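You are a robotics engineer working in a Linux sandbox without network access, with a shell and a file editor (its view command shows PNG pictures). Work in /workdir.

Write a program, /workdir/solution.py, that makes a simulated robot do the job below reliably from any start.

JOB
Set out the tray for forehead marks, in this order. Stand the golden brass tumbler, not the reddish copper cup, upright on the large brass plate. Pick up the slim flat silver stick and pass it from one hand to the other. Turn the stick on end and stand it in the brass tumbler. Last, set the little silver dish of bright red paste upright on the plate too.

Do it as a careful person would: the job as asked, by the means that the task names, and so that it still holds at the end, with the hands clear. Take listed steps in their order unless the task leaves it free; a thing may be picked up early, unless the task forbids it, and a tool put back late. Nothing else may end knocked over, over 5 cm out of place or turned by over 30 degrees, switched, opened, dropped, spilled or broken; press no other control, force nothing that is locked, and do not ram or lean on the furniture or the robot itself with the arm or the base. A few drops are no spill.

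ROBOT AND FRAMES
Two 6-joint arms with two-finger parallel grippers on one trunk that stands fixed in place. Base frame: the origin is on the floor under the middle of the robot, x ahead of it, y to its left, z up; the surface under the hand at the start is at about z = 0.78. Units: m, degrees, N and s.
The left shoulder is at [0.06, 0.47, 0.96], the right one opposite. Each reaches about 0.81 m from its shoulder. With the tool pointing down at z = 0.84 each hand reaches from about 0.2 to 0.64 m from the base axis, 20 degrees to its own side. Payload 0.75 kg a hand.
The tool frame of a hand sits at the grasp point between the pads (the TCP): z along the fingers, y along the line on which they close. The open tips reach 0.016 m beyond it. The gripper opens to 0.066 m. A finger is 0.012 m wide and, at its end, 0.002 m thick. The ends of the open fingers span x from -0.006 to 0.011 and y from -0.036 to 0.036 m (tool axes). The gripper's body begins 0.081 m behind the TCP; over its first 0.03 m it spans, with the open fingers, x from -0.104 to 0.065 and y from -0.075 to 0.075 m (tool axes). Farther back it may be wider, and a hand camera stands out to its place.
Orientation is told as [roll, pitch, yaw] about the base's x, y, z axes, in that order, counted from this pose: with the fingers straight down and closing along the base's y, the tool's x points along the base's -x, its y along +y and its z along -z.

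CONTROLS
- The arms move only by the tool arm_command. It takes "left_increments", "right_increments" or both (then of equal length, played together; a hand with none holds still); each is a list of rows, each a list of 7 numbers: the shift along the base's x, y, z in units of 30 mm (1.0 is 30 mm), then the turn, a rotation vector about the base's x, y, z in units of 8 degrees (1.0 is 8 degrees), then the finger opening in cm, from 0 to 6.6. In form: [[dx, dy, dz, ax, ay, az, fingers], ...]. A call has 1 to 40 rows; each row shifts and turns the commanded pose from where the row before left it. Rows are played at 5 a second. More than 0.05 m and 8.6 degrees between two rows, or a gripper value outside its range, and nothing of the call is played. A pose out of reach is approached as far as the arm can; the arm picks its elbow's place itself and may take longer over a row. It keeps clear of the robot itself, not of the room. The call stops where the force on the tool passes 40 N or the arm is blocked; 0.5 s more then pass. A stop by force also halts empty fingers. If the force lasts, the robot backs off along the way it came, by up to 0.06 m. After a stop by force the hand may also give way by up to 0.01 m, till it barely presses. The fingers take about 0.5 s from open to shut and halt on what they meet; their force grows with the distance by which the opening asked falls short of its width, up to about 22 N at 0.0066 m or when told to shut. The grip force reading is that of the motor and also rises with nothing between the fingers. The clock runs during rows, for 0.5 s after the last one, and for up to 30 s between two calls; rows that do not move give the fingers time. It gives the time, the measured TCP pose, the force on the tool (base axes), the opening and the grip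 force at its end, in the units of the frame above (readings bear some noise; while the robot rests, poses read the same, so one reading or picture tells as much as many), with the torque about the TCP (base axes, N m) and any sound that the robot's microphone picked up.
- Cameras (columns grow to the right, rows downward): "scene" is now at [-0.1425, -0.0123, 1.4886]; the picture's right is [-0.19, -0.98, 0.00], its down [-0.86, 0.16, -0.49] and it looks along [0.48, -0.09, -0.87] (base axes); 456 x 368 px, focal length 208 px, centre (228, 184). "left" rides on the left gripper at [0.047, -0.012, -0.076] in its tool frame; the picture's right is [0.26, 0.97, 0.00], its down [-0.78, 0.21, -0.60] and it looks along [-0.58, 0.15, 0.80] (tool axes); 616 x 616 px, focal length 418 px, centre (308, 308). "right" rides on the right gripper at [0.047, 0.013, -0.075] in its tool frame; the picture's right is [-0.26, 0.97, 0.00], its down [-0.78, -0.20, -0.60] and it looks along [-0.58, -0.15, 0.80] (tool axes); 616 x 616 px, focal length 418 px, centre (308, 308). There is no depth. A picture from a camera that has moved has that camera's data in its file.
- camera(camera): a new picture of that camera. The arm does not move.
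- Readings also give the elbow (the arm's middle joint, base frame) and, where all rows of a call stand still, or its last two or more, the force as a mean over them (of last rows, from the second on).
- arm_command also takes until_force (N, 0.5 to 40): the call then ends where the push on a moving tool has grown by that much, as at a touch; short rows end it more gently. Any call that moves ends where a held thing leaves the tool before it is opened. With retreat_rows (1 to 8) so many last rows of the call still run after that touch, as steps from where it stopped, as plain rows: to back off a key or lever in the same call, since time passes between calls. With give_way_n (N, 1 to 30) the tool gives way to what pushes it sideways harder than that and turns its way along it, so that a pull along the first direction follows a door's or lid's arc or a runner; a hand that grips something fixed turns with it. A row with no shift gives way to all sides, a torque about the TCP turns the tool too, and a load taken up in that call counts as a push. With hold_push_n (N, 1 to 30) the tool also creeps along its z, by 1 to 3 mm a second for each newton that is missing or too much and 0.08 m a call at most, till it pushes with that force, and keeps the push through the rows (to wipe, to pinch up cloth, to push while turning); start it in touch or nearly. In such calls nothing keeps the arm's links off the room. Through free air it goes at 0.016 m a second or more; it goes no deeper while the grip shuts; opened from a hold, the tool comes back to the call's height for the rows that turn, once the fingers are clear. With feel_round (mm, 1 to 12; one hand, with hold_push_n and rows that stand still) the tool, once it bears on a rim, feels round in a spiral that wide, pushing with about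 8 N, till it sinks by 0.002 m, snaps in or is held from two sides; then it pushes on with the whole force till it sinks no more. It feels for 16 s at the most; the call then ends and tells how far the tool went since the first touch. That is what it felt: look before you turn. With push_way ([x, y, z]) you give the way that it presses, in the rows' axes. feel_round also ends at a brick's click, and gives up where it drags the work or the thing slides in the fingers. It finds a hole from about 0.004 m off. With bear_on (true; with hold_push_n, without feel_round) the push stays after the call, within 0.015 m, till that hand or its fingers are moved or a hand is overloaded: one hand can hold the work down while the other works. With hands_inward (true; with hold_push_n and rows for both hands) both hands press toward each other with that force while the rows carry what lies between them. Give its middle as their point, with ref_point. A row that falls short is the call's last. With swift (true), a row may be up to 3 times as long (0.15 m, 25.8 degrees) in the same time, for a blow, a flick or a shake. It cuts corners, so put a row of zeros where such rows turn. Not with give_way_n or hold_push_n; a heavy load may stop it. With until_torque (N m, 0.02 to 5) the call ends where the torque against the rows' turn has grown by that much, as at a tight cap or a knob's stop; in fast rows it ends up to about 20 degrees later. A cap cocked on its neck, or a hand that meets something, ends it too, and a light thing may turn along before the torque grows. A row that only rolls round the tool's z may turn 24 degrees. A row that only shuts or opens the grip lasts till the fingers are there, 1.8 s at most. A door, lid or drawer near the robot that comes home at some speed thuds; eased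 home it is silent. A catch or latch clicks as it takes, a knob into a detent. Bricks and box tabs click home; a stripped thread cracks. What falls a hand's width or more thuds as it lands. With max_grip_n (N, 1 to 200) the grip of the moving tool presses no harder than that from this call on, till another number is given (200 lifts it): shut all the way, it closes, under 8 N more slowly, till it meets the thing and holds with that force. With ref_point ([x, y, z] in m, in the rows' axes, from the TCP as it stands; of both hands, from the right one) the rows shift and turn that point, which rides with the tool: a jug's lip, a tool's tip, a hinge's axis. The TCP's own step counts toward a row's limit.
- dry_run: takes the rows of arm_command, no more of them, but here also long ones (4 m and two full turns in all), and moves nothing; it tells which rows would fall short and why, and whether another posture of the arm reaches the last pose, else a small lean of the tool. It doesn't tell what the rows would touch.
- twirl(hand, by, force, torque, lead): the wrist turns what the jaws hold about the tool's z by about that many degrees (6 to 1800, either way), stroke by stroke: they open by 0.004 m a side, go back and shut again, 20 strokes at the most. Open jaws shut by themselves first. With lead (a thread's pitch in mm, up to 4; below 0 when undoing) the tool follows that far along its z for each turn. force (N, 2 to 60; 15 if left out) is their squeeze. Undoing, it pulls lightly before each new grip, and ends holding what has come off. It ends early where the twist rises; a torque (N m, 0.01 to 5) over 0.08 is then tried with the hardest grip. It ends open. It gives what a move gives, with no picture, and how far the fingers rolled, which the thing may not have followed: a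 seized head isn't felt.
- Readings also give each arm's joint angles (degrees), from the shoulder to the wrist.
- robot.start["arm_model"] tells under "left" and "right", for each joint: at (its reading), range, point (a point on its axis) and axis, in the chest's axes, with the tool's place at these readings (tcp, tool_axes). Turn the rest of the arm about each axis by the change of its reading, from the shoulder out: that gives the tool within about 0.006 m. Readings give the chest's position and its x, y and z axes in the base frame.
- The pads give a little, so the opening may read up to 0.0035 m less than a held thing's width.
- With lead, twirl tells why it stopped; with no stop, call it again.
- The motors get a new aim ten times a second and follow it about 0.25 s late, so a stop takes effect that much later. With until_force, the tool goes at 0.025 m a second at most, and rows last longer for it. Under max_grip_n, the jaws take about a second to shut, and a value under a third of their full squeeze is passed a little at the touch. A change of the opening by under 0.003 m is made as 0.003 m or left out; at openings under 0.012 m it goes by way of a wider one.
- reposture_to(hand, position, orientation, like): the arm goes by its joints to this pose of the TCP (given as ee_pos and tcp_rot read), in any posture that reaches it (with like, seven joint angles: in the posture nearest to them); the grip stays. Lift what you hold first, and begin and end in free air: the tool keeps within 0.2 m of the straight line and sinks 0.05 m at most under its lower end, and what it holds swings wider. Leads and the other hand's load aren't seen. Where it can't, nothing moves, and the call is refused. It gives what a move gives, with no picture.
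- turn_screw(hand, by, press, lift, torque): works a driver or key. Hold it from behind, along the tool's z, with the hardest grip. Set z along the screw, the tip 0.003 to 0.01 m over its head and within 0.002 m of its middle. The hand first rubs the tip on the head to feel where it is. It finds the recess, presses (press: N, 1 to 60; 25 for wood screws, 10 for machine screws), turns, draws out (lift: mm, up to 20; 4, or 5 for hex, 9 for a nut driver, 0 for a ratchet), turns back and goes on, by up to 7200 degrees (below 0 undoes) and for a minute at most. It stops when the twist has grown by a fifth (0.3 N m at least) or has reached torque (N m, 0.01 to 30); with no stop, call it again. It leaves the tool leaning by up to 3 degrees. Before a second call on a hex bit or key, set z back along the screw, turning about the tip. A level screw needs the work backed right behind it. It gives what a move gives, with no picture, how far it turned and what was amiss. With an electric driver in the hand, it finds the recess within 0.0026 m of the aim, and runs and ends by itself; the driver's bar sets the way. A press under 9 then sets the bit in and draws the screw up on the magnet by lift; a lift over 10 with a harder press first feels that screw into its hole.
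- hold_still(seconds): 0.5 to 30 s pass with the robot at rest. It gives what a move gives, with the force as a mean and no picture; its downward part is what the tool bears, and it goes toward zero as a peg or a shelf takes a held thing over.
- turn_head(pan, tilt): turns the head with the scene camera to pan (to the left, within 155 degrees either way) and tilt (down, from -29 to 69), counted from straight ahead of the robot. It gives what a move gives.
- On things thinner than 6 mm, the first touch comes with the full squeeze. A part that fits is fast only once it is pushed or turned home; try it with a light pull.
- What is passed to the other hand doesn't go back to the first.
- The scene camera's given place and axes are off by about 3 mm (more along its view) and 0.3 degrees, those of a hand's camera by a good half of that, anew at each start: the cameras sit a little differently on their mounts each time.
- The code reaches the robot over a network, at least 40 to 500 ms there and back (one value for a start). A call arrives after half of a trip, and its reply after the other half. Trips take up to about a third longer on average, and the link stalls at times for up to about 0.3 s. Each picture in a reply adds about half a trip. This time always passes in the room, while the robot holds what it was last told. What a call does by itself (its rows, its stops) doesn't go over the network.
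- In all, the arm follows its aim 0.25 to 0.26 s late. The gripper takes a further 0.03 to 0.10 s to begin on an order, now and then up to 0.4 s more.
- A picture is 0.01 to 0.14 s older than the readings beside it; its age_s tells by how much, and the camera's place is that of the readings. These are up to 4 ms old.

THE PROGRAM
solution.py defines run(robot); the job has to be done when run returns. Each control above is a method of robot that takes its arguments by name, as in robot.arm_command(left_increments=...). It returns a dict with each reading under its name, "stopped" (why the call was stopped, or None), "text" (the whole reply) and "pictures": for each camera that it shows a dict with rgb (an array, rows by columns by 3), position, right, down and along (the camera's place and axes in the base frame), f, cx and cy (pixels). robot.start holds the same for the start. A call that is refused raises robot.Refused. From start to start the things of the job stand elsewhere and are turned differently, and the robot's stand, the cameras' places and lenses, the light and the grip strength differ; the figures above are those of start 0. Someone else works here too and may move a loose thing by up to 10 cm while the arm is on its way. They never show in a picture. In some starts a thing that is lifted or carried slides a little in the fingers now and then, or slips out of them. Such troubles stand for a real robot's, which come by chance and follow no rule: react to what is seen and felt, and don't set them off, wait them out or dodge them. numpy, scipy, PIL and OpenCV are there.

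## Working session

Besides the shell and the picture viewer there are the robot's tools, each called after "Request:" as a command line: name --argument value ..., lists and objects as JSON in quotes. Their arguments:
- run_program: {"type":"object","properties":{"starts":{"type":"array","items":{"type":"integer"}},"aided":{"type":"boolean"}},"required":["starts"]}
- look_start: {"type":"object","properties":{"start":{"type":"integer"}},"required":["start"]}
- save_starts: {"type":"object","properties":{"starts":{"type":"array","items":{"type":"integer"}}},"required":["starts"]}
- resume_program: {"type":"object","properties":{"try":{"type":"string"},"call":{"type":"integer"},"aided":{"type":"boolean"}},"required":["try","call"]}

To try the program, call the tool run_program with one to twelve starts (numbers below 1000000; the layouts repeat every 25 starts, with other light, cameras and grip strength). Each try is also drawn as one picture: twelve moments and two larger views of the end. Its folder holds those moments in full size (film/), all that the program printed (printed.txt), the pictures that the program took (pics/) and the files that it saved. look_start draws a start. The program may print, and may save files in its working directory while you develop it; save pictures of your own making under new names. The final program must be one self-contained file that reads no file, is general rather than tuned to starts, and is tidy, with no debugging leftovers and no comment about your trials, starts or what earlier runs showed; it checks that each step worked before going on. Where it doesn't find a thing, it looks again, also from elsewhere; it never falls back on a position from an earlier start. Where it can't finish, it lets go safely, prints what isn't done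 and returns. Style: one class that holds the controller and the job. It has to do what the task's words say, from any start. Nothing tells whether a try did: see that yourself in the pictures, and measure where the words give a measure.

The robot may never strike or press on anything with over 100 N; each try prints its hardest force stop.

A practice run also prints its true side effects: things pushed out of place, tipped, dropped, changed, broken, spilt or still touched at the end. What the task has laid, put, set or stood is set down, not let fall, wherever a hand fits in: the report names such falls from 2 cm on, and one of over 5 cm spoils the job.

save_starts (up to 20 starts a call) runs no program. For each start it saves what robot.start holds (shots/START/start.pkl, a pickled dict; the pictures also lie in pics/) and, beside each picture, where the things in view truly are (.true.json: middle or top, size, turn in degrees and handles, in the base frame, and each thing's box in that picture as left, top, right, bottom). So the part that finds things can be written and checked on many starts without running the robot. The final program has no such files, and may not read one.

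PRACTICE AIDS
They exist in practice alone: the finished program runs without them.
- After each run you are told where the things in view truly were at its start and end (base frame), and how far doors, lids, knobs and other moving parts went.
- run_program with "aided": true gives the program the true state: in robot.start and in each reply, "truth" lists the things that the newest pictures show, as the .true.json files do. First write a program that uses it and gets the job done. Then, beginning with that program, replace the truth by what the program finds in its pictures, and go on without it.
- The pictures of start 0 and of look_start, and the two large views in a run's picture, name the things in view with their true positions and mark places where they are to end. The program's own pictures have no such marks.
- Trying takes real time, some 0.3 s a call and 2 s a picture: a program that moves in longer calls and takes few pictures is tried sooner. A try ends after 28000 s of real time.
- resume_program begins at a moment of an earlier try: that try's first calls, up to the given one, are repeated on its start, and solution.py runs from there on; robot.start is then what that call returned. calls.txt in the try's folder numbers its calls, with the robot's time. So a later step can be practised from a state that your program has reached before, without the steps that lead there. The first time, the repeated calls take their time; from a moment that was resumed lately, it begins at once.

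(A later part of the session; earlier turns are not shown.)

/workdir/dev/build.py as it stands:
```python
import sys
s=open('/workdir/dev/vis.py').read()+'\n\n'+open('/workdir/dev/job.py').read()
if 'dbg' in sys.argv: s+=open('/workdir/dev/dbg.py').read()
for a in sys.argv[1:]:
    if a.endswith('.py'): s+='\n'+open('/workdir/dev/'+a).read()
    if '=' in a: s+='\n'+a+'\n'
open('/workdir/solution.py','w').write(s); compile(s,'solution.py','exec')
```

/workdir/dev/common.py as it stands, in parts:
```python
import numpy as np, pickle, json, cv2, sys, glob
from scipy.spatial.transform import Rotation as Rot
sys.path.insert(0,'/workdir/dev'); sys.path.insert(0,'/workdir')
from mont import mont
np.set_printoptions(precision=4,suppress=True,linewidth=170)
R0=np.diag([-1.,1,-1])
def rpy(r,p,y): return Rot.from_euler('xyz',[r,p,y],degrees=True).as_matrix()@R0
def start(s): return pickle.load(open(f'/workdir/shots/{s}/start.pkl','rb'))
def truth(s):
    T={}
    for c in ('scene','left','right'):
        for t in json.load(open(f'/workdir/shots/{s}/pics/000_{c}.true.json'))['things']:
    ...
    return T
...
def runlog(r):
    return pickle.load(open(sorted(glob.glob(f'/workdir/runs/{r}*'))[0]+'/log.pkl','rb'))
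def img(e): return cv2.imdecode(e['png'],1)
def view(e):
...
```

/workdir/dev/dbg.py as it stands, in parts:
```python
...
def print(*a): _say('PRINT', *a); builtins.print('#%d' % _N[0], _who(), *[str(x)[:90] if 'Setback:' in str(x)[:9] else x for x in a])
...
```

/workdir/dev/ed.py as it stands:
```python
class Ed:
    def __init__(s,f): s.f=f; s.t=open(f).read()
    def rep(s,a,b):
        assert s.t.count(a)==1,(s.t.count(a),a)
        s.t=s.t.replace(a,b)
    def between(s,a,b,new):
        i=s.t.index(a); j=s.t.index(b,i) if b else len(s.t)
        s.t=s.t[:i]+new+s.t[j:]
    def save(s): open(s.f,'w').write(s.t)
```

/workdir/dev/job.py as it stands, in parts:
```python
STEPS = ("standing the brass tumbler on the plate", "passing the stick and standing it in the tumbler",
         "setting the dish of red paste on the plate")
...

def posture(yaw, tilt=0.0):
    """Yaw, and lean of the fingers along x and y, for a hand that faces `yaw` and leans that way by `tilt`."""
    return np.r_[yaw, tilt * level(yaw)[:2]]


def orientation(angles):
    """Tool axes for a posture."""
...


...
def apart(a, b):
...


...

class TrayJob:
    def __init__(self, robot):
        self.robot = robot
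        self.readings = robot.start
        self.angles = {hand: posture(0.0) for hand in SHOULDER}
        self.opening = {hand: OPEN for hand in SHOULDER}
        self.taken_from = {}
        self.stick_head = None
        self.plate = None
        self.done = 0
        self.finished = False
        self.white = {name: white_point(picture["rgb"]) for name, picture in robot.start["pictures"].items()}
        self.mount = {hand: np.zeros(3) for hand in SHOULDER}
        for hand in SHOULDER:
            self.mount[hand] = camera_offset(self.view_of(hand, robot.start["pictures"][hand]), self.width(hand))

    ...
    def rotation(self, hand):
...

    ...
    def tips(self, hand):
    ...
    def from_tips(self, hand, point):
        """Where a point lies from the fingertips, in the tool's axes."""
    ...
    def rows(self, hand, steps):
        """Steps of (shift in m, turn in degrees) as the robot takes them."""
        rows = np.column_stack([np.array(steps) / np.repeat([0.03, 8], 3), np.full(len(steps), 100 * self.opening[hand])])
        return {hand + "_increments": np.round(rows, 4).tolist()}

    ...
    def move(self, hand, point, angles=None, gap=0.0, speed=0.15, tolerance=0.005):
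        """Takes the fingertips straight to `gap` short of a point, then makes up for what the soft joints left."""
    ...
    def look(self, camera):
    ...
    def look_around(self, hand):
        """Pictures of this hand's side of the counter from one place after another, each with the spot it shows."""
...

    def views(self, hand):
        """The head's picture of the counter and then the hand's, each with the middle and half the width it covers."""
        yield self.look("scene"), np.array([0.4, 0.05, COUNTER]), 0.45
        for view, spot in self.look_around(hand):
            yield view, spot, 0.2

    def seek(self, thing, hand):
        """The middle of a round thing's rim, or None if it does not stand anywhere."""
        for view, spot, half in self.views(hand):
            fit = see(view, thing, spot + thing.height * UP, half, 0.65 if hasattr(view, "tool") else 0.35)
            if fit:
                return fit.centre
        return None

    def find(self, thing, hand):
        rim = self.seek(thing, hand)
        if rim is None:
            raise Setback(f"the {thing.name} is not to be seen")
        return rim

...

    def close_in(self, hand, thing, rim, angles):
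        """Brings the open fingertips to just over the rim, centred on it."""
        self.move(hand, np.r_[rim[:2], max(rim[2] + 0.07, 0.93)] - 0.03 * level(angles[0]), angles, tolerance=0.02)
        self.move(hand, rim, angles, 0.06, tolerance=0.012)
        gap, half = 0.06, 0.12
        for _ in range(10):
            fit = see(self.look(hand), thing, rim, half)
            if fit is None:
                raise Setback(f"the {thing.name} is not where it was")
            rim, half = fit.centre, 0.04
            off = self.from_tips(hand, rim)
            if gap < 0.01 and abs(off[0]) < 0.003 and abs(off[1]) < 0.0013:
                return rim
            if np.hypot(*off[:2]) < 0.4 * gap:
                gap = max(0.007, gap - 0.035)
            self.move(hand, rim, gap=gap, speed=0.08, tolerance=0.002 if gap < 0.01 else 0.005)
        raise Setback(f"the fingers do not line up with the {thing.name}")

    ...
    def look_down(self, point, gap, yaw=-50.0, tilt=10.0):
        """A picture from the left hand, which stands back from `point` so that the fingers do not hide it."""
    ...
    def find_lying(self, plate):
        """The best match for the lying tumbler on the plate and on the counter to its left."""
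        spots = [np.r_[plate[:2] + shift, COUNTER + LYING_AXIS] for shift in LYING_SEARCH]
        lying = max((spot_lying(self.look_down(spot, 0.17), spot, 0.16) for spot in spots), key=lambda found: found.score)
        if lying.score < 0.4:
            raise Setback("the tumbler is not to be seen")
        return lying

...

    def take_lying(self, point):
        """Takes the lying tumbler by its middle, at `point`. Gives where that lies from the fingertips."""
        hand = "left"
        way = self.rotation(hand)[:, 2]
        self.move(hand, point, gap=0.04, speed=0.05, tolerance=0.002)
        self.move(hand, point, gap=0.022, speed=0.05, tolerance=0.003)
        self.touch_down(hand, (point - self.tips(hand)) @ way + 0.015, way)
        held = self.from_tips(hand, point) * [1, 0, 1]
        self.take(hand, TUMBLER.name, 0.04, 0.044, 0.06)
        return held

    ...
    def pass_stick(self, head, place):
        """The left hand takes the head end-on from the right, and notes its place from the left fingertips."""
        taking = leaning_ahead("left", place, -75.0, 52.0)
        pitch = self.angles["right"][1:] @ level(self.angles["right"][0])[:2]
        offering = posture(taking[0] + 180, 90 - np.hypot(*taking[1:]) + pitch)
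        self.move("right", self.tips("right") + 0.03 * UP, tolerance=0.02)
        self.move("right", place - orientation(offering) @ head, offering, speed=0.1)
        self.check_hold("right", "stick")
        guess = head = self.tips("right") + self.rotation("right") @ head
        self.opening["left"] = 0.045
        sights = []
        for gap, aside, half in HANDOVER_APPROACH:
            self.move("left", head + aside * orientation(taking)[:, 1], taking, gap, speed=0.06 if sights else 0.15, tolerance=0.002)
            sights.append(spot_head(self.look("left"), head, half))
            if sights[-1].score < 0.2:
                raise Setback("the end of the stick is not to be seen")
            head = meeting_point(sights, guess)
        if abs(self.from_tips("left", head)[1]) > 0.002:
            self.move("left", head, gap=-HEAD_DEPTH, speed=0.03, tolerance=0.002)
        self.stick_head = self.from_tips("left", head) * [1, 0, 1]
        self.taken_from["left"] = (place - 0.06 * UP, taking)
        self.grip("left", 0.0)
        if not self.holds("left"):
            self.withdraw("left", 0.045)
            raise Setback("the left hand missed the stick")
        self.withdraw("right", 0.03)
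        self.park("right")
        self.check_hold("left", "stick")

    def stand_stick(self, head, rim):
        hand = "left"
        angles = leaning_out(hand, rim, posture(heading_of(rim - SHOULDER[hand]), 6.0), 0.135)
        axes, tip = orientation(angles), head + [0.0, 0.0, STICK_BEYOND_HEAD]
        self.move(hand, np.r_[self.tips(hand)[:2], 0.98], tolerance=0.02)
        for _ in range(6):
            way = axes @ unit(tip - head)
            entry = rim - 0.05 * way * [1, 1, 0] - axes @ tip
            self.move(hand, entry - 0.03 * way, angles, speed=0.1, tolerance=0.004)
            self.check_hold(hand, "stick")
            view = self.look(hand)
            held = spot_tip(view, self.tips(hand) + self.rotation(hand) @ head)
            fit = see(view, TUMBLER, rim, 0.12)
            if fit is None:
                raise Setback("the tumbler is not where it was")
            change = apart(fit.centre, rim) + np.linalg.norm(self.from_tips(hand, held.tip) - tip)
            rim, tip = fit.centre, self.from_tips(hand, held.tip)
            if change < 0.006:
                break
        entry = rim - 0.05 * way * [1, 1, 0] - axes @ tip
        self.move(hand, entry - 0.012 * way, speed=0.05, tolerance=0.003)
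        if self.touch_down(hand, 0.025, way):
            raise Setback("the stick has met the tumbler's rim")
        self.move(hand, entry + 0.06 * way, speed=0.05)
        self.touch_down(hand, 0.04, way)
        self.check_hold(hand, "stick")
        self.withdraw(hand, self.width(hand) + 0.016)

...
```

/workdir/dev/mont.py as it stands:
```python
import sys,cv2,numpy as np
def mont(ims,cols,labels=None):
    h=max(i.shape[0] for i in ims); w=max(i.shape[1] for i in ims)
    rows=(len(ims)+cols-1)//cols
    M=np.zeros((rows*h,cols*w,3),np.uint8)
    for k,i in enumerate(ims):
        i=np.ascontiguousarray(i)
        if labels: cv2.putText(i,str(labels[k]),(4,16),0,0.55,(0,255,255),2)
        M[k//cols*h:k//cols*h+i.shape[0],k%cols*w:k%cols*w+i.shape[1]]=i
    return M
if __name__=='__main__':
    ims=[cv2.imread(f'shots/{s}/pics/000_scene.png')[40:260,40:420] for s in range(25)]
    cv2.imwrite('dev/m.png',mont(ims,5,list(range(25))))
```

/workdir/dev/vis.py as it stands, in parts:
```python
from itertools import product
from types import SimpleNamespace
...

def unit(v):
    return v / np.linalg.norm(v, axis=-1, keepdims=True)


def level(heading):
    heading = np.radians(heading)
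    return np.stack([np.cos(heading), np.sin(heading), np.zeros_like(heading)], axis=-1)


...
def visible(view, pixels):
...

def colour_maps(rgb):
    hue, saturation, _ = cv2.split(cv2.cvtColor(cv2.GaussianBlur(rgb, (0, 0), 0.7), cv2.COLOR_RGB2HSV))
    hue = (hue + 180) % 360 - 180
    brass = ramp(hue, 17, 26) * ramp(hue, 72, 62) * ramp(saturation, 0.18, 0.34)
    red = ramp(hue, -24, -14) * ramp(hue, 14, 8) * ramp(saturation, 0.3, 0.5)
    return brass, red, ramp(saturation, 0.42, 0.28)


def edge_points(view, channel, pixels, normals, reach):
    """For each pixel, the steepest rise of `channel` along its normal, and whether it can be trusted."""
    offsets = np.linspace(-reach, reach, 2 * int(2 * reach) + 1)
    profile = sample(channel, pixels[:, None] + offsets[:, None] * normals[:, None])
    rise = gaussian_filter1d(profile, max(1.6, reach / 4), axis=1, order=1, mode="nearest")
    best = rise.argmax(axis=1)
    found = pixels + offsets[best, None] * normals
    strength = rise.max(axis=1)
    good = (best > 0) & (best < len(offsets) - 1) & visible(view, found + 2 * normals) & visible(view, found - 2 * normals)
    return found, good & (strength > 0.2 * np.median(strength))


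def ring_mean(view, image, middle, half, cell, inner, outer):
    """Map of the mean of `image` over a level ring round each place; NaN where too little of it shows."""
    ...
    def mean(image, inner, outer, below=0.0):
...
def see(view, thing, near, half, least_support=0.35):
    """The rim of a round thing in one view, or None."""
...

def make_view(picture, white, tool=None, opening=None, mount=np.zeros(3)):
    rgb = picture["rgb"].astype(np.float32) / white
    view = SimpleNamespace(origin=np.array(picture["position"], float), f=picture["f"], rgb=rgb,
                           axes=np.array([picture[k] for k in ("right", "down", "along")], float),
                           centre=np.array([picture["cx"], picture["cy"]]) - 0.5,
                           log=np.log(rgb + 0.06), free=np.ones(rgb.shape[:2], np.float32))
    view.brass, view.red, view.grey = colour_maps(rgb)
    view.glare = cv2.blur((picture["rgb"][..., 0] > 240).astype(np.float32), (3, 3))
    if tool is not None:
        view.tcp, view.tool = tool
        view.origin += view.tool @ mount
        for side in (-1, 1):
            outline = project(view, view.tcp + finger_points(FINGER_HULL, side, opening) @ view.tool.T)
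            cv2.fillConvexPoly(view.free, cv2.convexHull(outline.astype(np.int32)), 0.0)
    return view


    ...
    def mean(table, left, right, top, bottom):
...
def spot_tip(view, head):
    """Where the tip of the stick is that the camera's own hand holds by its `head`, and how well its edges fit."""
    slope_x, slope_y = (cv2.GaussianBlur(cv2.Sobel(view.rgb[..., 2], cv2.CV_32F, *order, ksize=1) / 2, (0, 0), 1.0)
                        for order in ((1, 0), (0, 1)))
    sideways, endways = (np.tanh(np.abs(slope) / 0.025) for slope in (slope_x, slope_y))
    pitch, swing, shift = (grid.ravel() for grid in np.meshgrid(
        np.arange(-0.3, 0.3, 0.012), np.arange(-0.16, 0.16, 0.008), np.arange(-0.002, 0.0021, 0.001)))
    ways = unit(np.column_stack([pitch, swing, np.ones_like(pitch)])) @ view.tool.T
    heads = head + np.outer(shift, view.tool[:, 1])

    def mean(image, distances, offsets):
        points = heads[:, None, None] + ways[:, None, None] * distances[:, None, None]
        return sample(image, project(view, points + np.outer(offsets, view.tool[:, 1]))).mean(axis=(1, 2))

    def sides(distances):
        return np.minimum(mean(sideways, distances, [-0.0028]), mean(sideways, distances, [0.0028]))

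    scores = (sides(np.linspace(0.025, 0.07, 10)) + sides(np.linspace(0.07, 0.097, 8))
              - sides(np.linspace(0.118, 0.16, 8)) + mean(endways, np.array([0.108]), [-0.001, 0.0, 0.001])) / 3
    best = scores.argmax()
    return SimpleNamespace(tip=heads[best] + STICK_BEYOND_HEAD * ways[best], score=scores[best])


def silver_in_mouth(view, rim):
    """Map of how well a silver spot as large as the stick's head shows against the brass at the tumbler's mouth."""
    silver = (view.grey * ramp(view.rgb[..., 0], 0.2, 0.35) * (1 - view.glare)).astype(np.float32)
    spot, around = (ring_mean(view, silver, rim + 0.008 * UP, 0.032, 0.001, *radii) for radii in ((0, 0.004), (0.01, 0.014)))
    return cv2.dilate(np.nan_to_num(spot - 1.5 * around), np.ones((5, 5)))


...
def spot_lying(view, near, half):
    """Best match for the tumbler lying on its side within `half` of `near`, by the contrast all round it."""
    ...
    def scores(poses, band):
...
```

Request:
run_program --starts '[15,16,19,20,22,4,7,10]' --aided true

```text
start 15: the program ran to its end; ended at 362 s after 245 calls; force stops 0; side effects: none; picture: runs/019_start15/film.png
truly, at the start (base frame, m): brass tumbler middle [0.253, 0.228, 0.826], turned -108.0 degrees; brass offering plate middle [0.35, 0.0, 0.792], turned -90.0 degrees; silver tilak stick middle [0.422, -0.176, 0.784], turned -136.0 degrees; kumkum paste dish middle [0.423, -0.263, 0.786], turned 88.0 degrees; steel water jug middle [0.55, 0.12, 0.843], turned -90.0 degrees; soap paste dish middle [0.51, 0.222, 0.787], turned -90.0 degrees; copper cup middle [0.54, 0.0, 0.818], turned -90.0 degrees; white tube rack middle [0.518, 0.425, 0.9], turned -88.0 degrees; shallow white basket middle [0.518,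 0.425, 0.953], turned -88.0 degrees; sponge middle [0.55, -0.18, 0.796]
truly, at the end (base frame, m): brass tumbler middle [0.329, 0.038, 0.831], turned -105.0 degrees; brass offering plate middle [0.349, -0.001, 0.792], turned -90.0 degrees; silver tilak stick middle [0.322, 0.046, 0.842], turned -50.0 degrees; kumkum paste dish middle [0.365, -0.031, 0.791], turned 91.0 degrees; white tube rack middle [0.518, 0.425, 0.9], turned -88.0 degrees; shallow white basket middle [0.518, 0.425, 0.953], turned -88.0 degrees; soap paste dish middle [0.51, 0.222, 0.787], turned -90.0 degrees; steel water jug middle [0.55, 0.12, 0.843], turned -90.0 degrees; sponge middle [0.55, -0.18, 0.796]; copper cup middle [0.54, 0.0, 0.818], turned -90.0 degrees; steel water pot middle [0.636, 0.368, 0.813], turned -90.0 degrees
truly, parts that move: top right drawer unit drawer slides from 0 (shut) to 470 (open) mm: 0 at the start, 0 to 0 on the way, 0 at the end; casket lid turns from 0 (shut) to 105 (open) degrees: -0 at the start, -0 to -0 on the way, -0 at the end
#178 attempt<run Setback: sabotage 2 0.79

start 16: the program ran to its end; ended at 326 s after 256 calls; force stops 0; side effects: none; picture: runs/019_start16/film.png
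truly, at the start (base frame, m): brass tumbler middle [0.394, 0.239, 0.826], turned 121.0 degrees; brass offering plate middle [0.4, 0.05, 0.792], turned -90.0 degrees; silver tilak stick middle [0.395, -0.142, 0.784], turned -92.0 degrees; kumkum paste dish middle [0.492, -0.132, 0.786], turned -178.0 degrees; sponge middle [0.6, -0.13, 0.796]; copper cup middle [0.59, 0.05, 0.818], turned -90.0 degrees; steel water jug middle [0.6, 0.17, 0.843], turned -90.0 degrees
truly, at the end (base frame, m): brass tumbler middle [0.377, 0.08, 0.831], turned 123.0 degrees; brass offering plate middle [0.401, 0.049, 0.792], turned -90.0 degrees; silver tilak stick middle [0.367, 0.09, 0.842], turned -47.0 degrees; kumkum paste dish middle [0.423, 0.018, 0.791], turned -176.0 degrees; white tube rack middle [0.567, 0.475, 0.9], turned -88.0 degrees; shallow white basket middle [0.567, 0.475, 0.953], turned -88.0 degrees; soap paste dish middle [0.56, 0.272, 0.787], turned -90.0 degrees; steel water jug middle [0.6, 0.17, 0.843], turned -90.0 degrees
truly, parts that move: top right drawer unit drawer slides from 0 (shut) to 470 (open) mm: 0 at the start, 0 to 0 on the way, 0 at the end; casket lid turns from 0 (shut) to 105 (open) degrees: -0 at the start, -0 to -0 on the way, -0 at the end; second right drawer unit drawer slides from 0 (shut) to 470 (open) mm: 0 at the start, 0 to 0 on the way, 0 at the end
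#184 attempt<run Setback: sabotage 2 0.70

start 19: the program ran to its end; ended at 344 s after 263 calls; force stops 0; side effects: none; picture: runs/019_start19/film.png
truly, at the start (base frame, m): brass tumbler middle [0.317, 0.28, 0.826], turned -77.0 degrees; brass offering plate middle [0.35, 0.05, 0.792], turned -90.0 degrees; silver tilak stick middle [0.263, -0.186, 0.784], turned -64.0 degrees; kumkum paste dish middle [0.439, -0.16, 0.786], turned -143.0 degrees; steel water jug middle [0.55, 0.17, 0.843], turned -90.0 degrees; soap paste dish middle [0.51, 0.272, 0.787], turned -90.0 degrees; copper cup middle [0.54, 0.05, 0.818], turned -90.0 degrees; white tube rack middle [0.517, 0.475, 0.9], turned -88.0 degrees; shallow white basket middle [0.517, 0.475, 0.953], turned -88.0 degrees; sponge middle [0.55, -0.13, 0.796]; alcove light switch rocker middle [0.69, 0.232, 1.263], turned to 7.0 degrees (shut -7.0, open 7.0)
truly, at the end (base frame, m): brass tumbler middle [0.327, 0.079, 0.831], turned -87.0 degrees; brass offering plate middle [0.349, 0.049, 0.792], turned -91.0 degrees; silver tilak stick middle [0.321, 0.092, 0.842], turned -75.0 degrees; kumkum paste dish middle [0.37, 0.017, 0.791], turned -153.0 degrees; white tube rack middle [0.517, 0.475, 0.9], turned -88.0 degrees; shallow white basket middle [0.517, 0.475, 0.953], turned -88.0 degrees; soap paste dish middle [0.51, 0.272, 0.787], turned -90.0 degrees; steel water jug middle [0.55, 0.17, 0.843], turned -90.0 degrees; sponge middle [0.55, -0.13, 0.796]; copper cup middle [0.54, 0.05, 0.818], turned -90.0 degrees
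truly, parts that move: alcove light switch rocker turns from -7 (shut) to 7 (open) degrees: 7 at the start, 7 to 7 on the way, 7 at the end; casket lid turns from 0 (shut) to 105 (open) degrees: -0 at the start, -0 to -0 on the way, -0 at the end
#50 attempt<run Setback: the stick is not where it was
#198 attempt<run Setback: sabotage 2 0.76

start 20: the program ran to its end; ended at 418 s after 259 calls; force stops 0; side effects: none; picture: runs/019_start20/film.png
truly, at the start (base frame, m): brass tumbler middle [0.364, 0.179, 0.826], turned -67.0 degrees; brass offering plate middle [0.386, 0.002, 0.792], turned 95.0 degrees; silver tilak stick middle [0.295, -0.192, 0.784], turned -30.0 degrees; kumkum paste dish middle [0.398, -0.213, 0.786], turned 37.0 degrees; sponge middle [0.6, -0.18, 0.796]; copper cup middle [0.59, 0.0, 0.818], turned -90.0 degrees; steel water jug middle [0.6, 0.12, 0.843], turned -90.0 degrees; soap paste dish middle [0.56, 0.222, 0.787], turned -90.0 degrees; white tube rack middle [0.567, 0.425, 0.9], turned -88.0 degrees
truly, at the end (base frame, m): brass tumbler middle [0.367, 0.029, 0.831], turned -65.0 degrees; brass offering plate middle [0.384, 0.001, 0.792], turned 95.0 degrees; silver tilak stick middle [0.36, 0.036, 0.841], turned -49.0 degrees; kumkum paste dish middle [0.395, -0.031, 0.791], turned 26.0 degrees; white tube rack middle [0.567, 0.425, 0.9], turned -88.0 degrees; shallow white basket middle [0.567, 0.425, 0.953], turned -88.0 degrees; soap paste dish middle [0.56, 0.222, 0.787], turned -90.0 degrees; steel water jug middle [0.6, 0.12, 0.843], turned -90.0 degrees; sponge middle [0.6, -0.18, 0.796]
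truly, parts that move: top right drawer unit drawer slides from 0 (shut) to 470 (open) mm: 0 at the start, 0 to 0 on the way, 0 at the end; casket lid turns from 0 (shut) to 105 (open) degrees: -0 at the start, -0 to -0 on the way, -0 at the end
#195 attempt<run Setback: sabotage 2 0.66

start 22: the program ran to its end; ended at 467 s after 297 calls; force stops 0; side effects: none; picture: runs/019_start22/film.png
truly, at the start (base frame, m): brass tumbler middle [0.418, 0.257, 0.826], turned 119.0 degrees; brass offering plate middle [0.375, 0.028, 0.792], turned 83.0 degrees; silver tilak stick middle [0.29, -0.241, 0.784], turned -97.0 degrees; kumkum paste dish middle [0.368, -0.194, 0.786], turned -96.0 degrees; sponge middle [0.6, -0.18, 0.796]; copper cup middle [0.59, 0.0, 0.818], turned -90.0 degrees; white tube rack middle [0.568, 0.425, 0.9], turned -88.0 degrees; steel water jug middle [0.6, 0.12, 0.843], turned -90.0 degrees; shallow white basket middle [0.568, 0.425, 0.953], turned -88.0 degrees; soap paste dish middle [0.56, 0.222, 0.787], turned -90.0 degrees
truly, at the end (base frame, m): brass tumbler middle [0.349, 0.038, 0.831], turned 120.0 degrees; brass offering plate middle [0.375, 0.028, 0.792], turned 82.0 degrees; silver tilak stick middle [0.349, 0.038, 0.842], turned 120.0 degrees; kumkum paste dish middle [0.406, 0.012, 0.791], turned -101.0 degrees; white tube rack middle [0.568, 0.425, 0.9], turned -88.0 degrees; shallow white basket middle [0.568, 0.425, 0.953], turned -88.0 degrees; soap paste dish middle [0.56, 0.222, 0.787], turned -90.0 degrees; steel water jug middle [0.6, 0.12, 0.843], turned -90.0 degrees; sponge middle [0.6, -0.18, 0.796]
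truly, parts that move: top right drawer unit drawer slides from 0 (shut) to 470 (open) mm: 0 at the start, 0 to 0 on the way, 0 at the end; casket lid turns from 0 (shut) to 105 (open) degrees: -0 at the start, -0 to -0 on the way, -0 at the end; second right drawer unit drawer slides from 0 (shut) to 470 (open) mm: 0 at the start, 0 to 0 on the way, 0 at the end
#189 attempt<run Setback: stopped in row 4 (right hand): the held thing left the tool; the commanded pose i
#221 attempt<run Setback: sabotage 2 0.85

start 4: the program ran to its end; ended at 385 s after 264 calls; force stops 0; side effects: none; picture: runs/019_start4/film.png
truly, at the start (base frame, m): brass tumbler middle [0.387, 0.193, 0.826], turned 105.0 degrees; brass offering plate middle [0.4, 0.0, 0.792], turned -90.0 degrees; silver tilak stick middle [0.317, -0.25, 0.784], turned -8.0 degrees; kumkum paste dish middle [0.467, -0.192, 0.786], turned 27.0 degrees; steel water jug middle [0.6, 0.12, 0.843], turned -90.0 degrees; soap paste dish middle [0.56, 0.222, 0.787], turned -90.0 degrees; copper cup middle [0.59, 0.0, 0.818], turned -90.0 degrees; white tube rack middle [0.567, 0.425, 0.9], turned -88.0 degrees; sponge middle [0.6, -0.18, 0.796]; shallow white basket middle [0.567, 0.425, 0.953], turned -88.0 degrees
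truly, at the end (base frame, m): brass tumbler middle [0.378, 0.035, 0.831], turned 103.0 degrees; brass offering plate middle [0.397, -0.001, 0.792], turned -91.0 degrees; silver tilak stick middle [0.373, 0.043, 0.841], turned -47.0 degrees; kumkum paste dish middle [0.414, -0.035, 0.791], turned 19.0 degrees; white tube rack middle [0.567, 0.425, 0.9], turned -88.0 degrees; shallow white basket middle [0.567, 0.425, 0.953], turned -88.0 degrees; soap paste dish middle [0.56, 0.222, 0.787], turned -90.0 degrees; steel water jug middle [0.6, 0.12, 0.843], turned -90.0 degrees; sponge middle [0.6, -0.18, 0.796]
truly, parts that move: top right drawer unit drawer slides from 0 (shut) to 470 (open) mm: 0 at the start, 0 to 0 on the way, 0 at the end; casket lid turns from 0 (shut) to 105 (open) degrees: -0 at the start, -0 to -0 on the way, -0 at the end; second right drawer unit drawer slides from 0 (shut) to 470 (open) mm: 0 at the start, 0 to 0 on the way, 0 at the end
#167 attempt<run Setback: the dish is not where it was
#203 attempt<run Setback: sabotage 2 0.73

start 7: the program ran to its end; ended at 383 s after 239 calls; force stops 0; side effects: none; picture: runs/019_start7/film.png
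truly, at the start (base frame, m): brass tumbler middle [0.343, 0.147, 0.826], turned -170.0 degrees; brass offering plate middle [0.395, -0.04, 0.792], turned -179.0 degrees; silver tilak stick middle [0.312, -0.239, 0.784], turned 105.0 degrees; kumkum paste dish middle [0.49, -0.287, 0.786], turned 58.0 degrees; steel water jug middle [0.6, 0.07, 0.843], turned -90.0 degrees; soap paste dish middle [0.56, 0.172, 0.787], turned -90.0 degrees; copper cup middle [0.59, -0.05, 0.818], turned -90.0 degrees; white tube rack middle [0.568, 0.375, 0.9], turned -88.0 degrees; sponge middle [0.6, -0.23, 0.796]; shallow white basket middle [0.568, 0.375, 0.953], turned -88.0 degrees
truly, at the end (base frame, m): brass tumbler middle [0.371, -0.008, 0.831], turned -170.0 degrees; brass offering plate middle [0.397, -0.041, 0.792], turned -179.0 degrees; silver tilak stick middle [0.363, -0.001, 0.841], turned -57.0 degrees; kumkum paste dish middle [0.426, -0.075, 0.791], turned 61.0 degrees; white tube rack middle [0.568, 0.375, 0.9], turned -88.0 degrees; shallow white basket middle [0.568, 0.375, 0.953], turned -88.0 degrees; soap paste dish middle [0.56, 0.172, 0.787], turned -90.0 degrees; sponge middle [0.6, -0.23, 0.796]; steel water jug middle [0.6, 0.07, 0.843], turned -90.0 degrees
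truly, parts that move: top right drawer unit drawer slides from 0 (shut) to 470 (open) mm: 0 at the start, 0 to 0 on the way, 0 at the end; second right drawer unit drawer slides from 0 (shut) to 470 (open) mm: 0 at the start, 0 to 0 on the way, 0 at the end; casket lid turns from 0 (shut) to 105 (open) degrees: -0 at the start, -0 to -0 on the way, -0 at the end
#172 attempt<run Setback: sabotage 2 0.59

start 10: the program ran to its end; ended at 395 s after 236 calls; force stops 0; side effects: none; picture: runs/019_start10/film.png
truly, at the start (base frame, m): brass tumbler middle [0.361, 0.217, 0.826], turned 109.0 degrees; brass offering plate middle [0.345, 0.009, 0.792], turned 167.0 degrees; silver tilak stick middle [0.315, -0.206, 0.784], turned 85.0 degrees; kumkum paste dish middle [0.486, -0.237, 0.786], turned -23.0 degrees; steel water jug middle [0.6, 0.12, 0.843], turned -90.0 degrees; sponge middle [0.6, -0.18, 0.796]; copper cup middle [0.59, 0.0, 0.818], turned -90.0 degrees; soap paste dish middle [0.56, 0.222, 0.787], turned -90.0 degrees; white tube rack middle [0.567, 0.425, 0.9], turned -88.0 degrees
truly, at the end (base frame, m): brass tumbler middle [0.318, 0.043, 0.831], turned 108.0 degrees; brass offering plate middle [0.344, 0.008, 0.792], turned 167.0 degrees; silver tilak stick middle [0.311, 0.05, 0.841], turned -54.0 degrees; kumkum paste dish middle [0.367, -0.025, 0.791], turned -13.0 degrees; white tube rack middle [0.567, 0.425, 0.9], turned -88.0 degrees; shallow white basket middle [0.567, 0.425, 0.953], turned -88.0 degrees; soap paste dish middle [0.56, 0.222, 0.787], turned -90.0 degrees; steel water jug middle [0.6, 0.12, 0.843], turned -90.0 degrees; sponge middle [0.6, -0.18, 0.796]
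truly, parts that move: top right drawer unit drawer slides from 0 (shut) to 470 (open) mm: 0 at the start, 0 to 0 on the way, 0 at the end; casket lid turns from 0 (shut) to 105 (open) degrees: -0 at the start, -0 to -0 on the way, -0 at the end
#174 attempt<run Setback: sabotage 2 0.64
```

```bash
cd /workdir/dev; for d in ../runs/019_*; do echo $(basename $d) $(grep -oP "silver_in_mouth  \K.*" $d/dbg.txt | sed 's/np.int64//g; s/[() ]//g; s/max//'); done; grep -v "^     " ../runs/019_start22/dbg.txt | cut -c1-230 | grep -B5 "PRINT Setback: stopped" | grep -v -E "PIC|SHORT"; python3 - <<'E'
from common import *
for d in sorted(glob.glob('/workdir/runs/019*')):
    L=pickle.load(open(d+'/log.pkl','rb'))
    e=[e for e in L if e['who'].startswith('close_in') and e['camera']=='right'][-1]
    T={}
    for x in L[:L.index(e)+1] if False else L:
        for t in x['truth']: T[t['name']]=t
        if x is e: break
    a,b=T['kumkum paste dish'],T['brass offering plate']
    print(d[-7:],'r %.3f z %.3f tilt %s'%(np.hypot(*(np.array(a['centre'])-b['centre'])[:2]),a['centre'][2],a.get('tilt')))
E
```

```text
019_start10 0.48at48,15 0.99at51,18 0.86at49,16 0.99at51,18 0.96at49,16 0.90at51,18
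019_start15 0.62at48,16 0.79at50,17 0.98at51,18 0.83at50,17 0.75at47,14 0.75at48,14
019_start16 0.80at48,13 0.79at49,13 0.52at47,12 0.71at49,13 0.57at47,12 0.75at49,13
019_start19 0.85at52,19 0.96at54,21 0.89at52,19 0.86at54,20 0.82at52,19 0.97at54,21
019_start20 0.53at46,14 0.57at47,14 0.57at46,14 0.41at47,14 0.51at45,13 0.59at47,13
019_start22 0.51at25,30 0.51at28,31 0.45at25,30 0.47at28,31 0.44at25,30 0.56at27,31 0.53at25,30 0.46at27,31
019_start4 0.90at48,14 0.50at49,13 0.88at48,13 0.55at49,13 0.60at48,14 0.90at49,14 0.62at47,13 0.41at49,13
019_start7 1.00at46,15 0.96at49,17 0.80at46,15 0.93at49,17 0.79at45,15 0.99at48,16
#185 286 r touch_down<fetch 2 [ 0.   0.  -1.7] -> [ 364.  -197.8  795.8] w64.5 g 0.1 F [-4.3, -5.5, 16.2] 
#186 287 r touch_down<fetch 1 [0.  0.  6.3] -> [ 363.6 -198.   795.9] w65.2 g 0.0 F [-5.4, -4.2, 6.0] 
#187 289 r grip<take 4 [0. 0. 0.] -> [ 362.8 -198.4  795.8] w52.9 g 32.0 F [-6.1, -4.1, 3.1] 
#188 291 r move<take 7 [-0.1 -0.  40. ] -> [ 359.1 -201.7  820.4] w52.8 g 32.7 F [-1.9, -1.2, -10.1] 
#189 294 r move<take 4 [ 3.6  3.3 15.4] -> [ 363.3 -198.4  837. ] w46.1 g 0.1 F [0.3, 0.8, -1.2] stopped in row 4 (right hand): the held thing left the tool; the commanded pose is now the measured one
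PRINT Setback: stopped in row 4 (right hand): the held thing left the tool; the commanded pose is now the measured one
start10 r 0.148 z 0.786 tilt 0
start15 r 0.042 z 0.791 tilt 0
start16 r 0.060 z 0.791 tilt 0
start19 r 0.062 z 0.791 tilt 0
start20 r 0.058 z 0.791 tilt 0
start22 r 0.051 z 0.791 tilt 0
_start4 r 0.062 z 0.791 tilt 0
_start7 r 0.148 z 0.786 tilt 0
```

```bash
cd /workdir/dev; cp job.py job_v3.py; cp vis.py vis_v3.py; python3 - <<'E'
from ed import Ed
e=Ed('vis.py')
e.between("from itertools import product", "def unit(v)", '''"""Sets out the tray for forehead marks.

The left hand stands the brass tumbler on the plate. The right hand picks up the silver stick and passes it to the
left, which turns it on end and stands it in the tumbler. Last, the right hand sets the dish of red paste on the plate.
The head camera finds things roughly, the hand cameras guide the fingers, and everything is set down by touch.

Lengths are in metres and angles in degrees, in the base frame unless stated otherwise.
"""
from itertools import product
from types import SimpleNamespace

import cv2
import numpy as np
from scipy.ndimage import gaussian_filter1d, map_coordinates
from scipy.optimize import least_squares
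from scipy.spatial.transform import Rotation

STEPS = ("standing the brass tumbler on the plate", "passing the stick and standing it in the tumbler",
         "setting the dish of red paste on the plate")

UP = np.array([0.0, 0.0, 1.0])
COUNTER = 0.78

# The things. A round one is known by its rim; the stick has a flat head at one end.
PLATE = SimpleNamespace(name="plate", radius=0.1143, height=0.0225, least_score=0.45)
TUMBLER = SimpleNamespace(name="tumbler", radius=0.0285, foot=0.0237, height=0.092, least_score=0.88, grip_depth=0.02)
DISH = SimpleNamespace(name="dish", radius=0.0257, height=0.011, least_score=0.45, grip_depth=0.002)
PLATE_FLOOR = 0.005         # height of the plate's flat middle
LYING_AXIS = 0.03           # height of a lying tumbler's axis
STICK_AXIS = 0.004          # height of the lying stick's axis
STICK_BEYOND_HEAD = 0.1     # from the middle of the head to the tip

# The robot. Points on the gripper are in tool axes, those on a finger with y counted from its pad.
SHOULDER = {"left": np.array([0.06, 0.47, 0.96]), "right": np.array([0.06, -0.47, 0.96])}
PARK = {"left": np.array([0.27, 0.27, 1.04]), "right": np.array([0.27, -0.27, 1.04])}
WRIST_REACH = 0.555
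TIPS_TO_WRIST = 0.216
OPEN = 0.066
FINGERTIPS = np.array([0.003, 0.0, 0.016])
FINGER_OUTLINE = np.array([[[0.0079, 0.0026, 0.0162], [0.0125, 0.0114, -0.0056]],
                           [[0.0080, -0.0001, 0.0156], [-0.0016, -0.0003, 0.0152]],
                           [[-0.0010, -0.0003, 0.0166], [-0.0087, 0.0018, -0.0054]]])
FINGER_HULL = np.array([[0.009, -0.001, 0.017], [-0.003, -0.001, 0.017], [0.009, 0.003, 0.017],
                        [0.022, -0.001, -0.045], [0.022, 0.026, -0.045],
                        [-0.024, 0.003, -0.060], [-0.024, 0.026, -0.060]])

# Handling.
CARRY_HEIGHT = 0.04         # clears the plate's rim
HEAD_TO_GRIP = 0.048        # where the right hand takes the stick
HEAD_DEPTH = 0.009          # how far the left fingertips reach over the stick's head
# Stages of an approach to the stick: (opening, gap, half the width searched, headings searched either way).
STICK_APPROACH = ((0.05, 0.09, 0.12, 180), (0.04, 0.035, 0.02, 9), (0.03, 0.012, 0.015, 9))
# Stages of the left hand's approach to the offered head: (gap, step aside, half the width searched).
HANDOVER_APPROACH = ((0.05, 0.0, 0.035), (0.04, 0.03, 0.015), (0.04, -0.03, 0.015), (0.025, 0.0, 0.012),
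                     (0.005, 0.0, 0.008), (-HEAD_DEPTH, 0.0, 0.008))
# Places, counted from the middle of the plate.
HANDOVER = np.array([-0.05, -0.14, 0.14])
LYING_SEARCH = ((0.0, 0.0), (-0.04, 0.05), (0.0, 0.13), (-0.11, 0.14), (-0.08, 0.22), (0.02, 0.24), (-0.04, 0.34))
LAYING_PLACE = np.array([-0.045, 0.23, 0.0])
LAYING_HEADING = -70.0      # of a lying tumbler's mouth, such that the left wrist can turn it upright


# Pictures

''')
e.rep('''def level(heading):
''','''def level(heading):
    """The level unit vector along a heading."""
''')
e.rep('''def colour_maps(rgb):
''','''def colour_maps(rgb):
    """How much each pixel looks like brass, like red paste and like something colourless."""
''')
e.rep('''def make_view(picture, white, tool=None, opening=None, mount=np.zeros(3)):
''','''def make_view(picture, white, tool=None, opening=None, mount=np.zeros(3)):
    """A white-balanced picture with its camera and colour maps. In a hand's view the fingers are masked."""
''')
e.rep('''    """Where the tip of the stick is that the camera's own hand holds by its `head`, and how well its edges fit."""''',
'''    """Where the tip of the stick is that the camera's own hand holds by its `head`."""''')
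e.rep('''              - sides(np.linspace(0.118, 0.16, 8)) + mean(endways, np.array([0.108]), [-0.001, 0.0, 0.001])) / 3
    best = scores.argmax()
    return SimpleNamespace(tip=heads[best] + STICK_BEYOND_HEAD * ways[best], score=scores[best])
''','''              - sides(np.linspace(0.118, 0.16, 8)) + mean(endways, np.array([0.108]), [-0.001, 0.0, 0.001]))
    return (heads + STICK_BEYOND_HEAD * ways)[scores.argmax()]
''')
e.rep('''    spot, around = (ring_mean(view, silver, rim + 0.008 * UP, 0.032, 0.001, *radii) for radii in ((0, 0.004), (0.01, 0.014)))
''','''    spot = ring_mean(view, silver, rim + 0.008 * UP, 0.032, 0.001, 0.0, 0.004)
    around = ring_mean(view, silver, rim + 0.008 * UP, 0.032, 0.001, 0.01, 0.014)
''')
e.save()
e=Ed('job.py')
e.between("STEPS = (", "def posture(", "# Postures\n\n")
e.rep('''            held = spot_tip(view, self.tips(hand) + self.rotation(hand) @ head)
''','''            seen_tip = self.from_tips(hand, spot_tip(view, self.tips(hand) + self.rotation(hand) @ head))
''')
e.rep('''            change = apart(fit.centre, rim) + np.linalg.norm(self.from_tips(hand, held.tip) - tip)
            rim, tip = fit.centre, self.from_tips(hand, held.tip)
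''','''            change = apart(fit.centre, rim) + np.linalg.norm(seen_tip - tip)
            rim, tip = fit.centre, seen_tip
''')
e.between("    def views(self, hand):", "    def find(self", '''    def seek(self, thing, hand):
        """The middle of a round thing's rim, from the head or else from the hand. None if it stands nowhere."""
        fit = see(self.look("scene"), thing, np.array([0.4, 0.05, COUNTER + thing.height]), 0.45)
        if fit:
            return fit.centre
        for view, spot in self.look_around(hand):
            fit = see(view, thing, spot + thing.height * UP, 0.2, 0.65)
            if fit:
                return fit.centre
        return None

''')
e.rep('''class TrayJob:
''','''class TrayJob:
    """Moves the two hands, looks through the cameras and works through the steps of the job."""

''')
e.rep('''        self.angles = {hand: posture(0.0) for hand in SHOULDER}
        self.opening = {hand: OPEN for hand in SHOULDER}
        self.taken_from = {}
        self.stick_head = None
        self.plate = None
        self.done = 0
''','''        self.angles = {hand: posture(0.0) for hand in SHOULDER}
        self.opening = {hand: OPEN for hand in SHOULDER}
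        self.taken_from = {}    # for each hand, where and how it can put down what it holds
        self.stick_head = None  # place of the stick's head from the left fingertips
        self.plate = None       # where the plate was first seen
        self.done = 0           # number of steps done
''')
e.rep('''    def stand_stick(self, head, rim):
''','''    def stand_stick(self, head, rim):
        """Turns the stick on end over the tumbler, lines up its tip by sight and lowers it to the bottom."""
''')
e.rep('''    def take_lying(self, point):''','''    def take_lying(self, point):''')
e.save()
E
python3 build.py; cd ..; python3 -m pyflakes solution.py 2>&1 | head; awk 'length>120{print FILENAME": "FNR": "length}' solution.py; wc solution.py; python3 - <<'E'
import ast,re
s=open('/workdir/solution.py').read(); t=ast.parse(s)
names=[n.name for n in ast.walk(t) if isinstance(n,(ast.FunctionDef,ast.ClassDef))]+[x.id for n in t.body if isinstance(n,ast.Assign) for x in n.targets]
print([n for n in names if len(re.findall(r'\b'+n+r'\b',s))<2])
print(re.findall(r'.*(?:truth|trial|start \d|debug|open\().*',s))
E
```

```text
python3.13: No module named pyflakes
solution.py: 131: 123
solution.py: 546: 122
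solution.py: 778: 122
solution.py: 894: 133
 1012  6085 51088 solution.py
['__init__']
[]
```

```bash
cd /workdir/dev; python3 - <<'E'
from ed import Ed
e=Ed('vis.py')
e.rep('''    good = (best > 0) & (best < len(offsets) - 1) & visible(view, found + 2 * normals) & visible(view, found - 2 * normals)
    return found, good & (strength > 0.2 * np.median(strength))
''','''    clear = visible(view, found + 2 * normals) & visible(view, found - 2 * normals)
    return found, clear & (best > 0) & (best < len(offsets) - 1) & (strength > 0.2 * np.median(strength))
''')
e.save()
e=Ed('job.py')
e.rep('''        rows = np.column_stack([np.array(steps) / np.repeat([0.03, 8], 3), np.full(len(steps), 100 * self.opening[hand])])
''','''        fingers = np.full(len(steps), 100 * self.opening[hand])
        rows = np.column_stack([np.array(steps) / np.repeat([0.03, 8], 3), fingers])
''')
e.rep('''        lying = max((spot_lying(self.look_down(spot, 0.17), spot, 0.16) for spot in spots), key=lambda found: found.score)
''','''        matches = [spot_lying(self.look_down(spot, 0.17), spot, 0.16) for spot in spots]
        lying = max(matches, key=lambda found: found.score)
''')
e.rep('''            self.move("left", head + aside * orientation(taking)[:, 1], taking, gap, speed=0.06 if sights else 0.15, tolerance=0.002)
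''','''            aim = head + aside * orientation(taking)[:, 1]
            self.move("left", aim, taking, gap, speed=0.06 if sights else 0.15, tolerance=0.002)
''')
e.save()
E
python3 build.py; awk 'length>120{print FNR": "length}' ../solution.py
```

```text
(no output)
```

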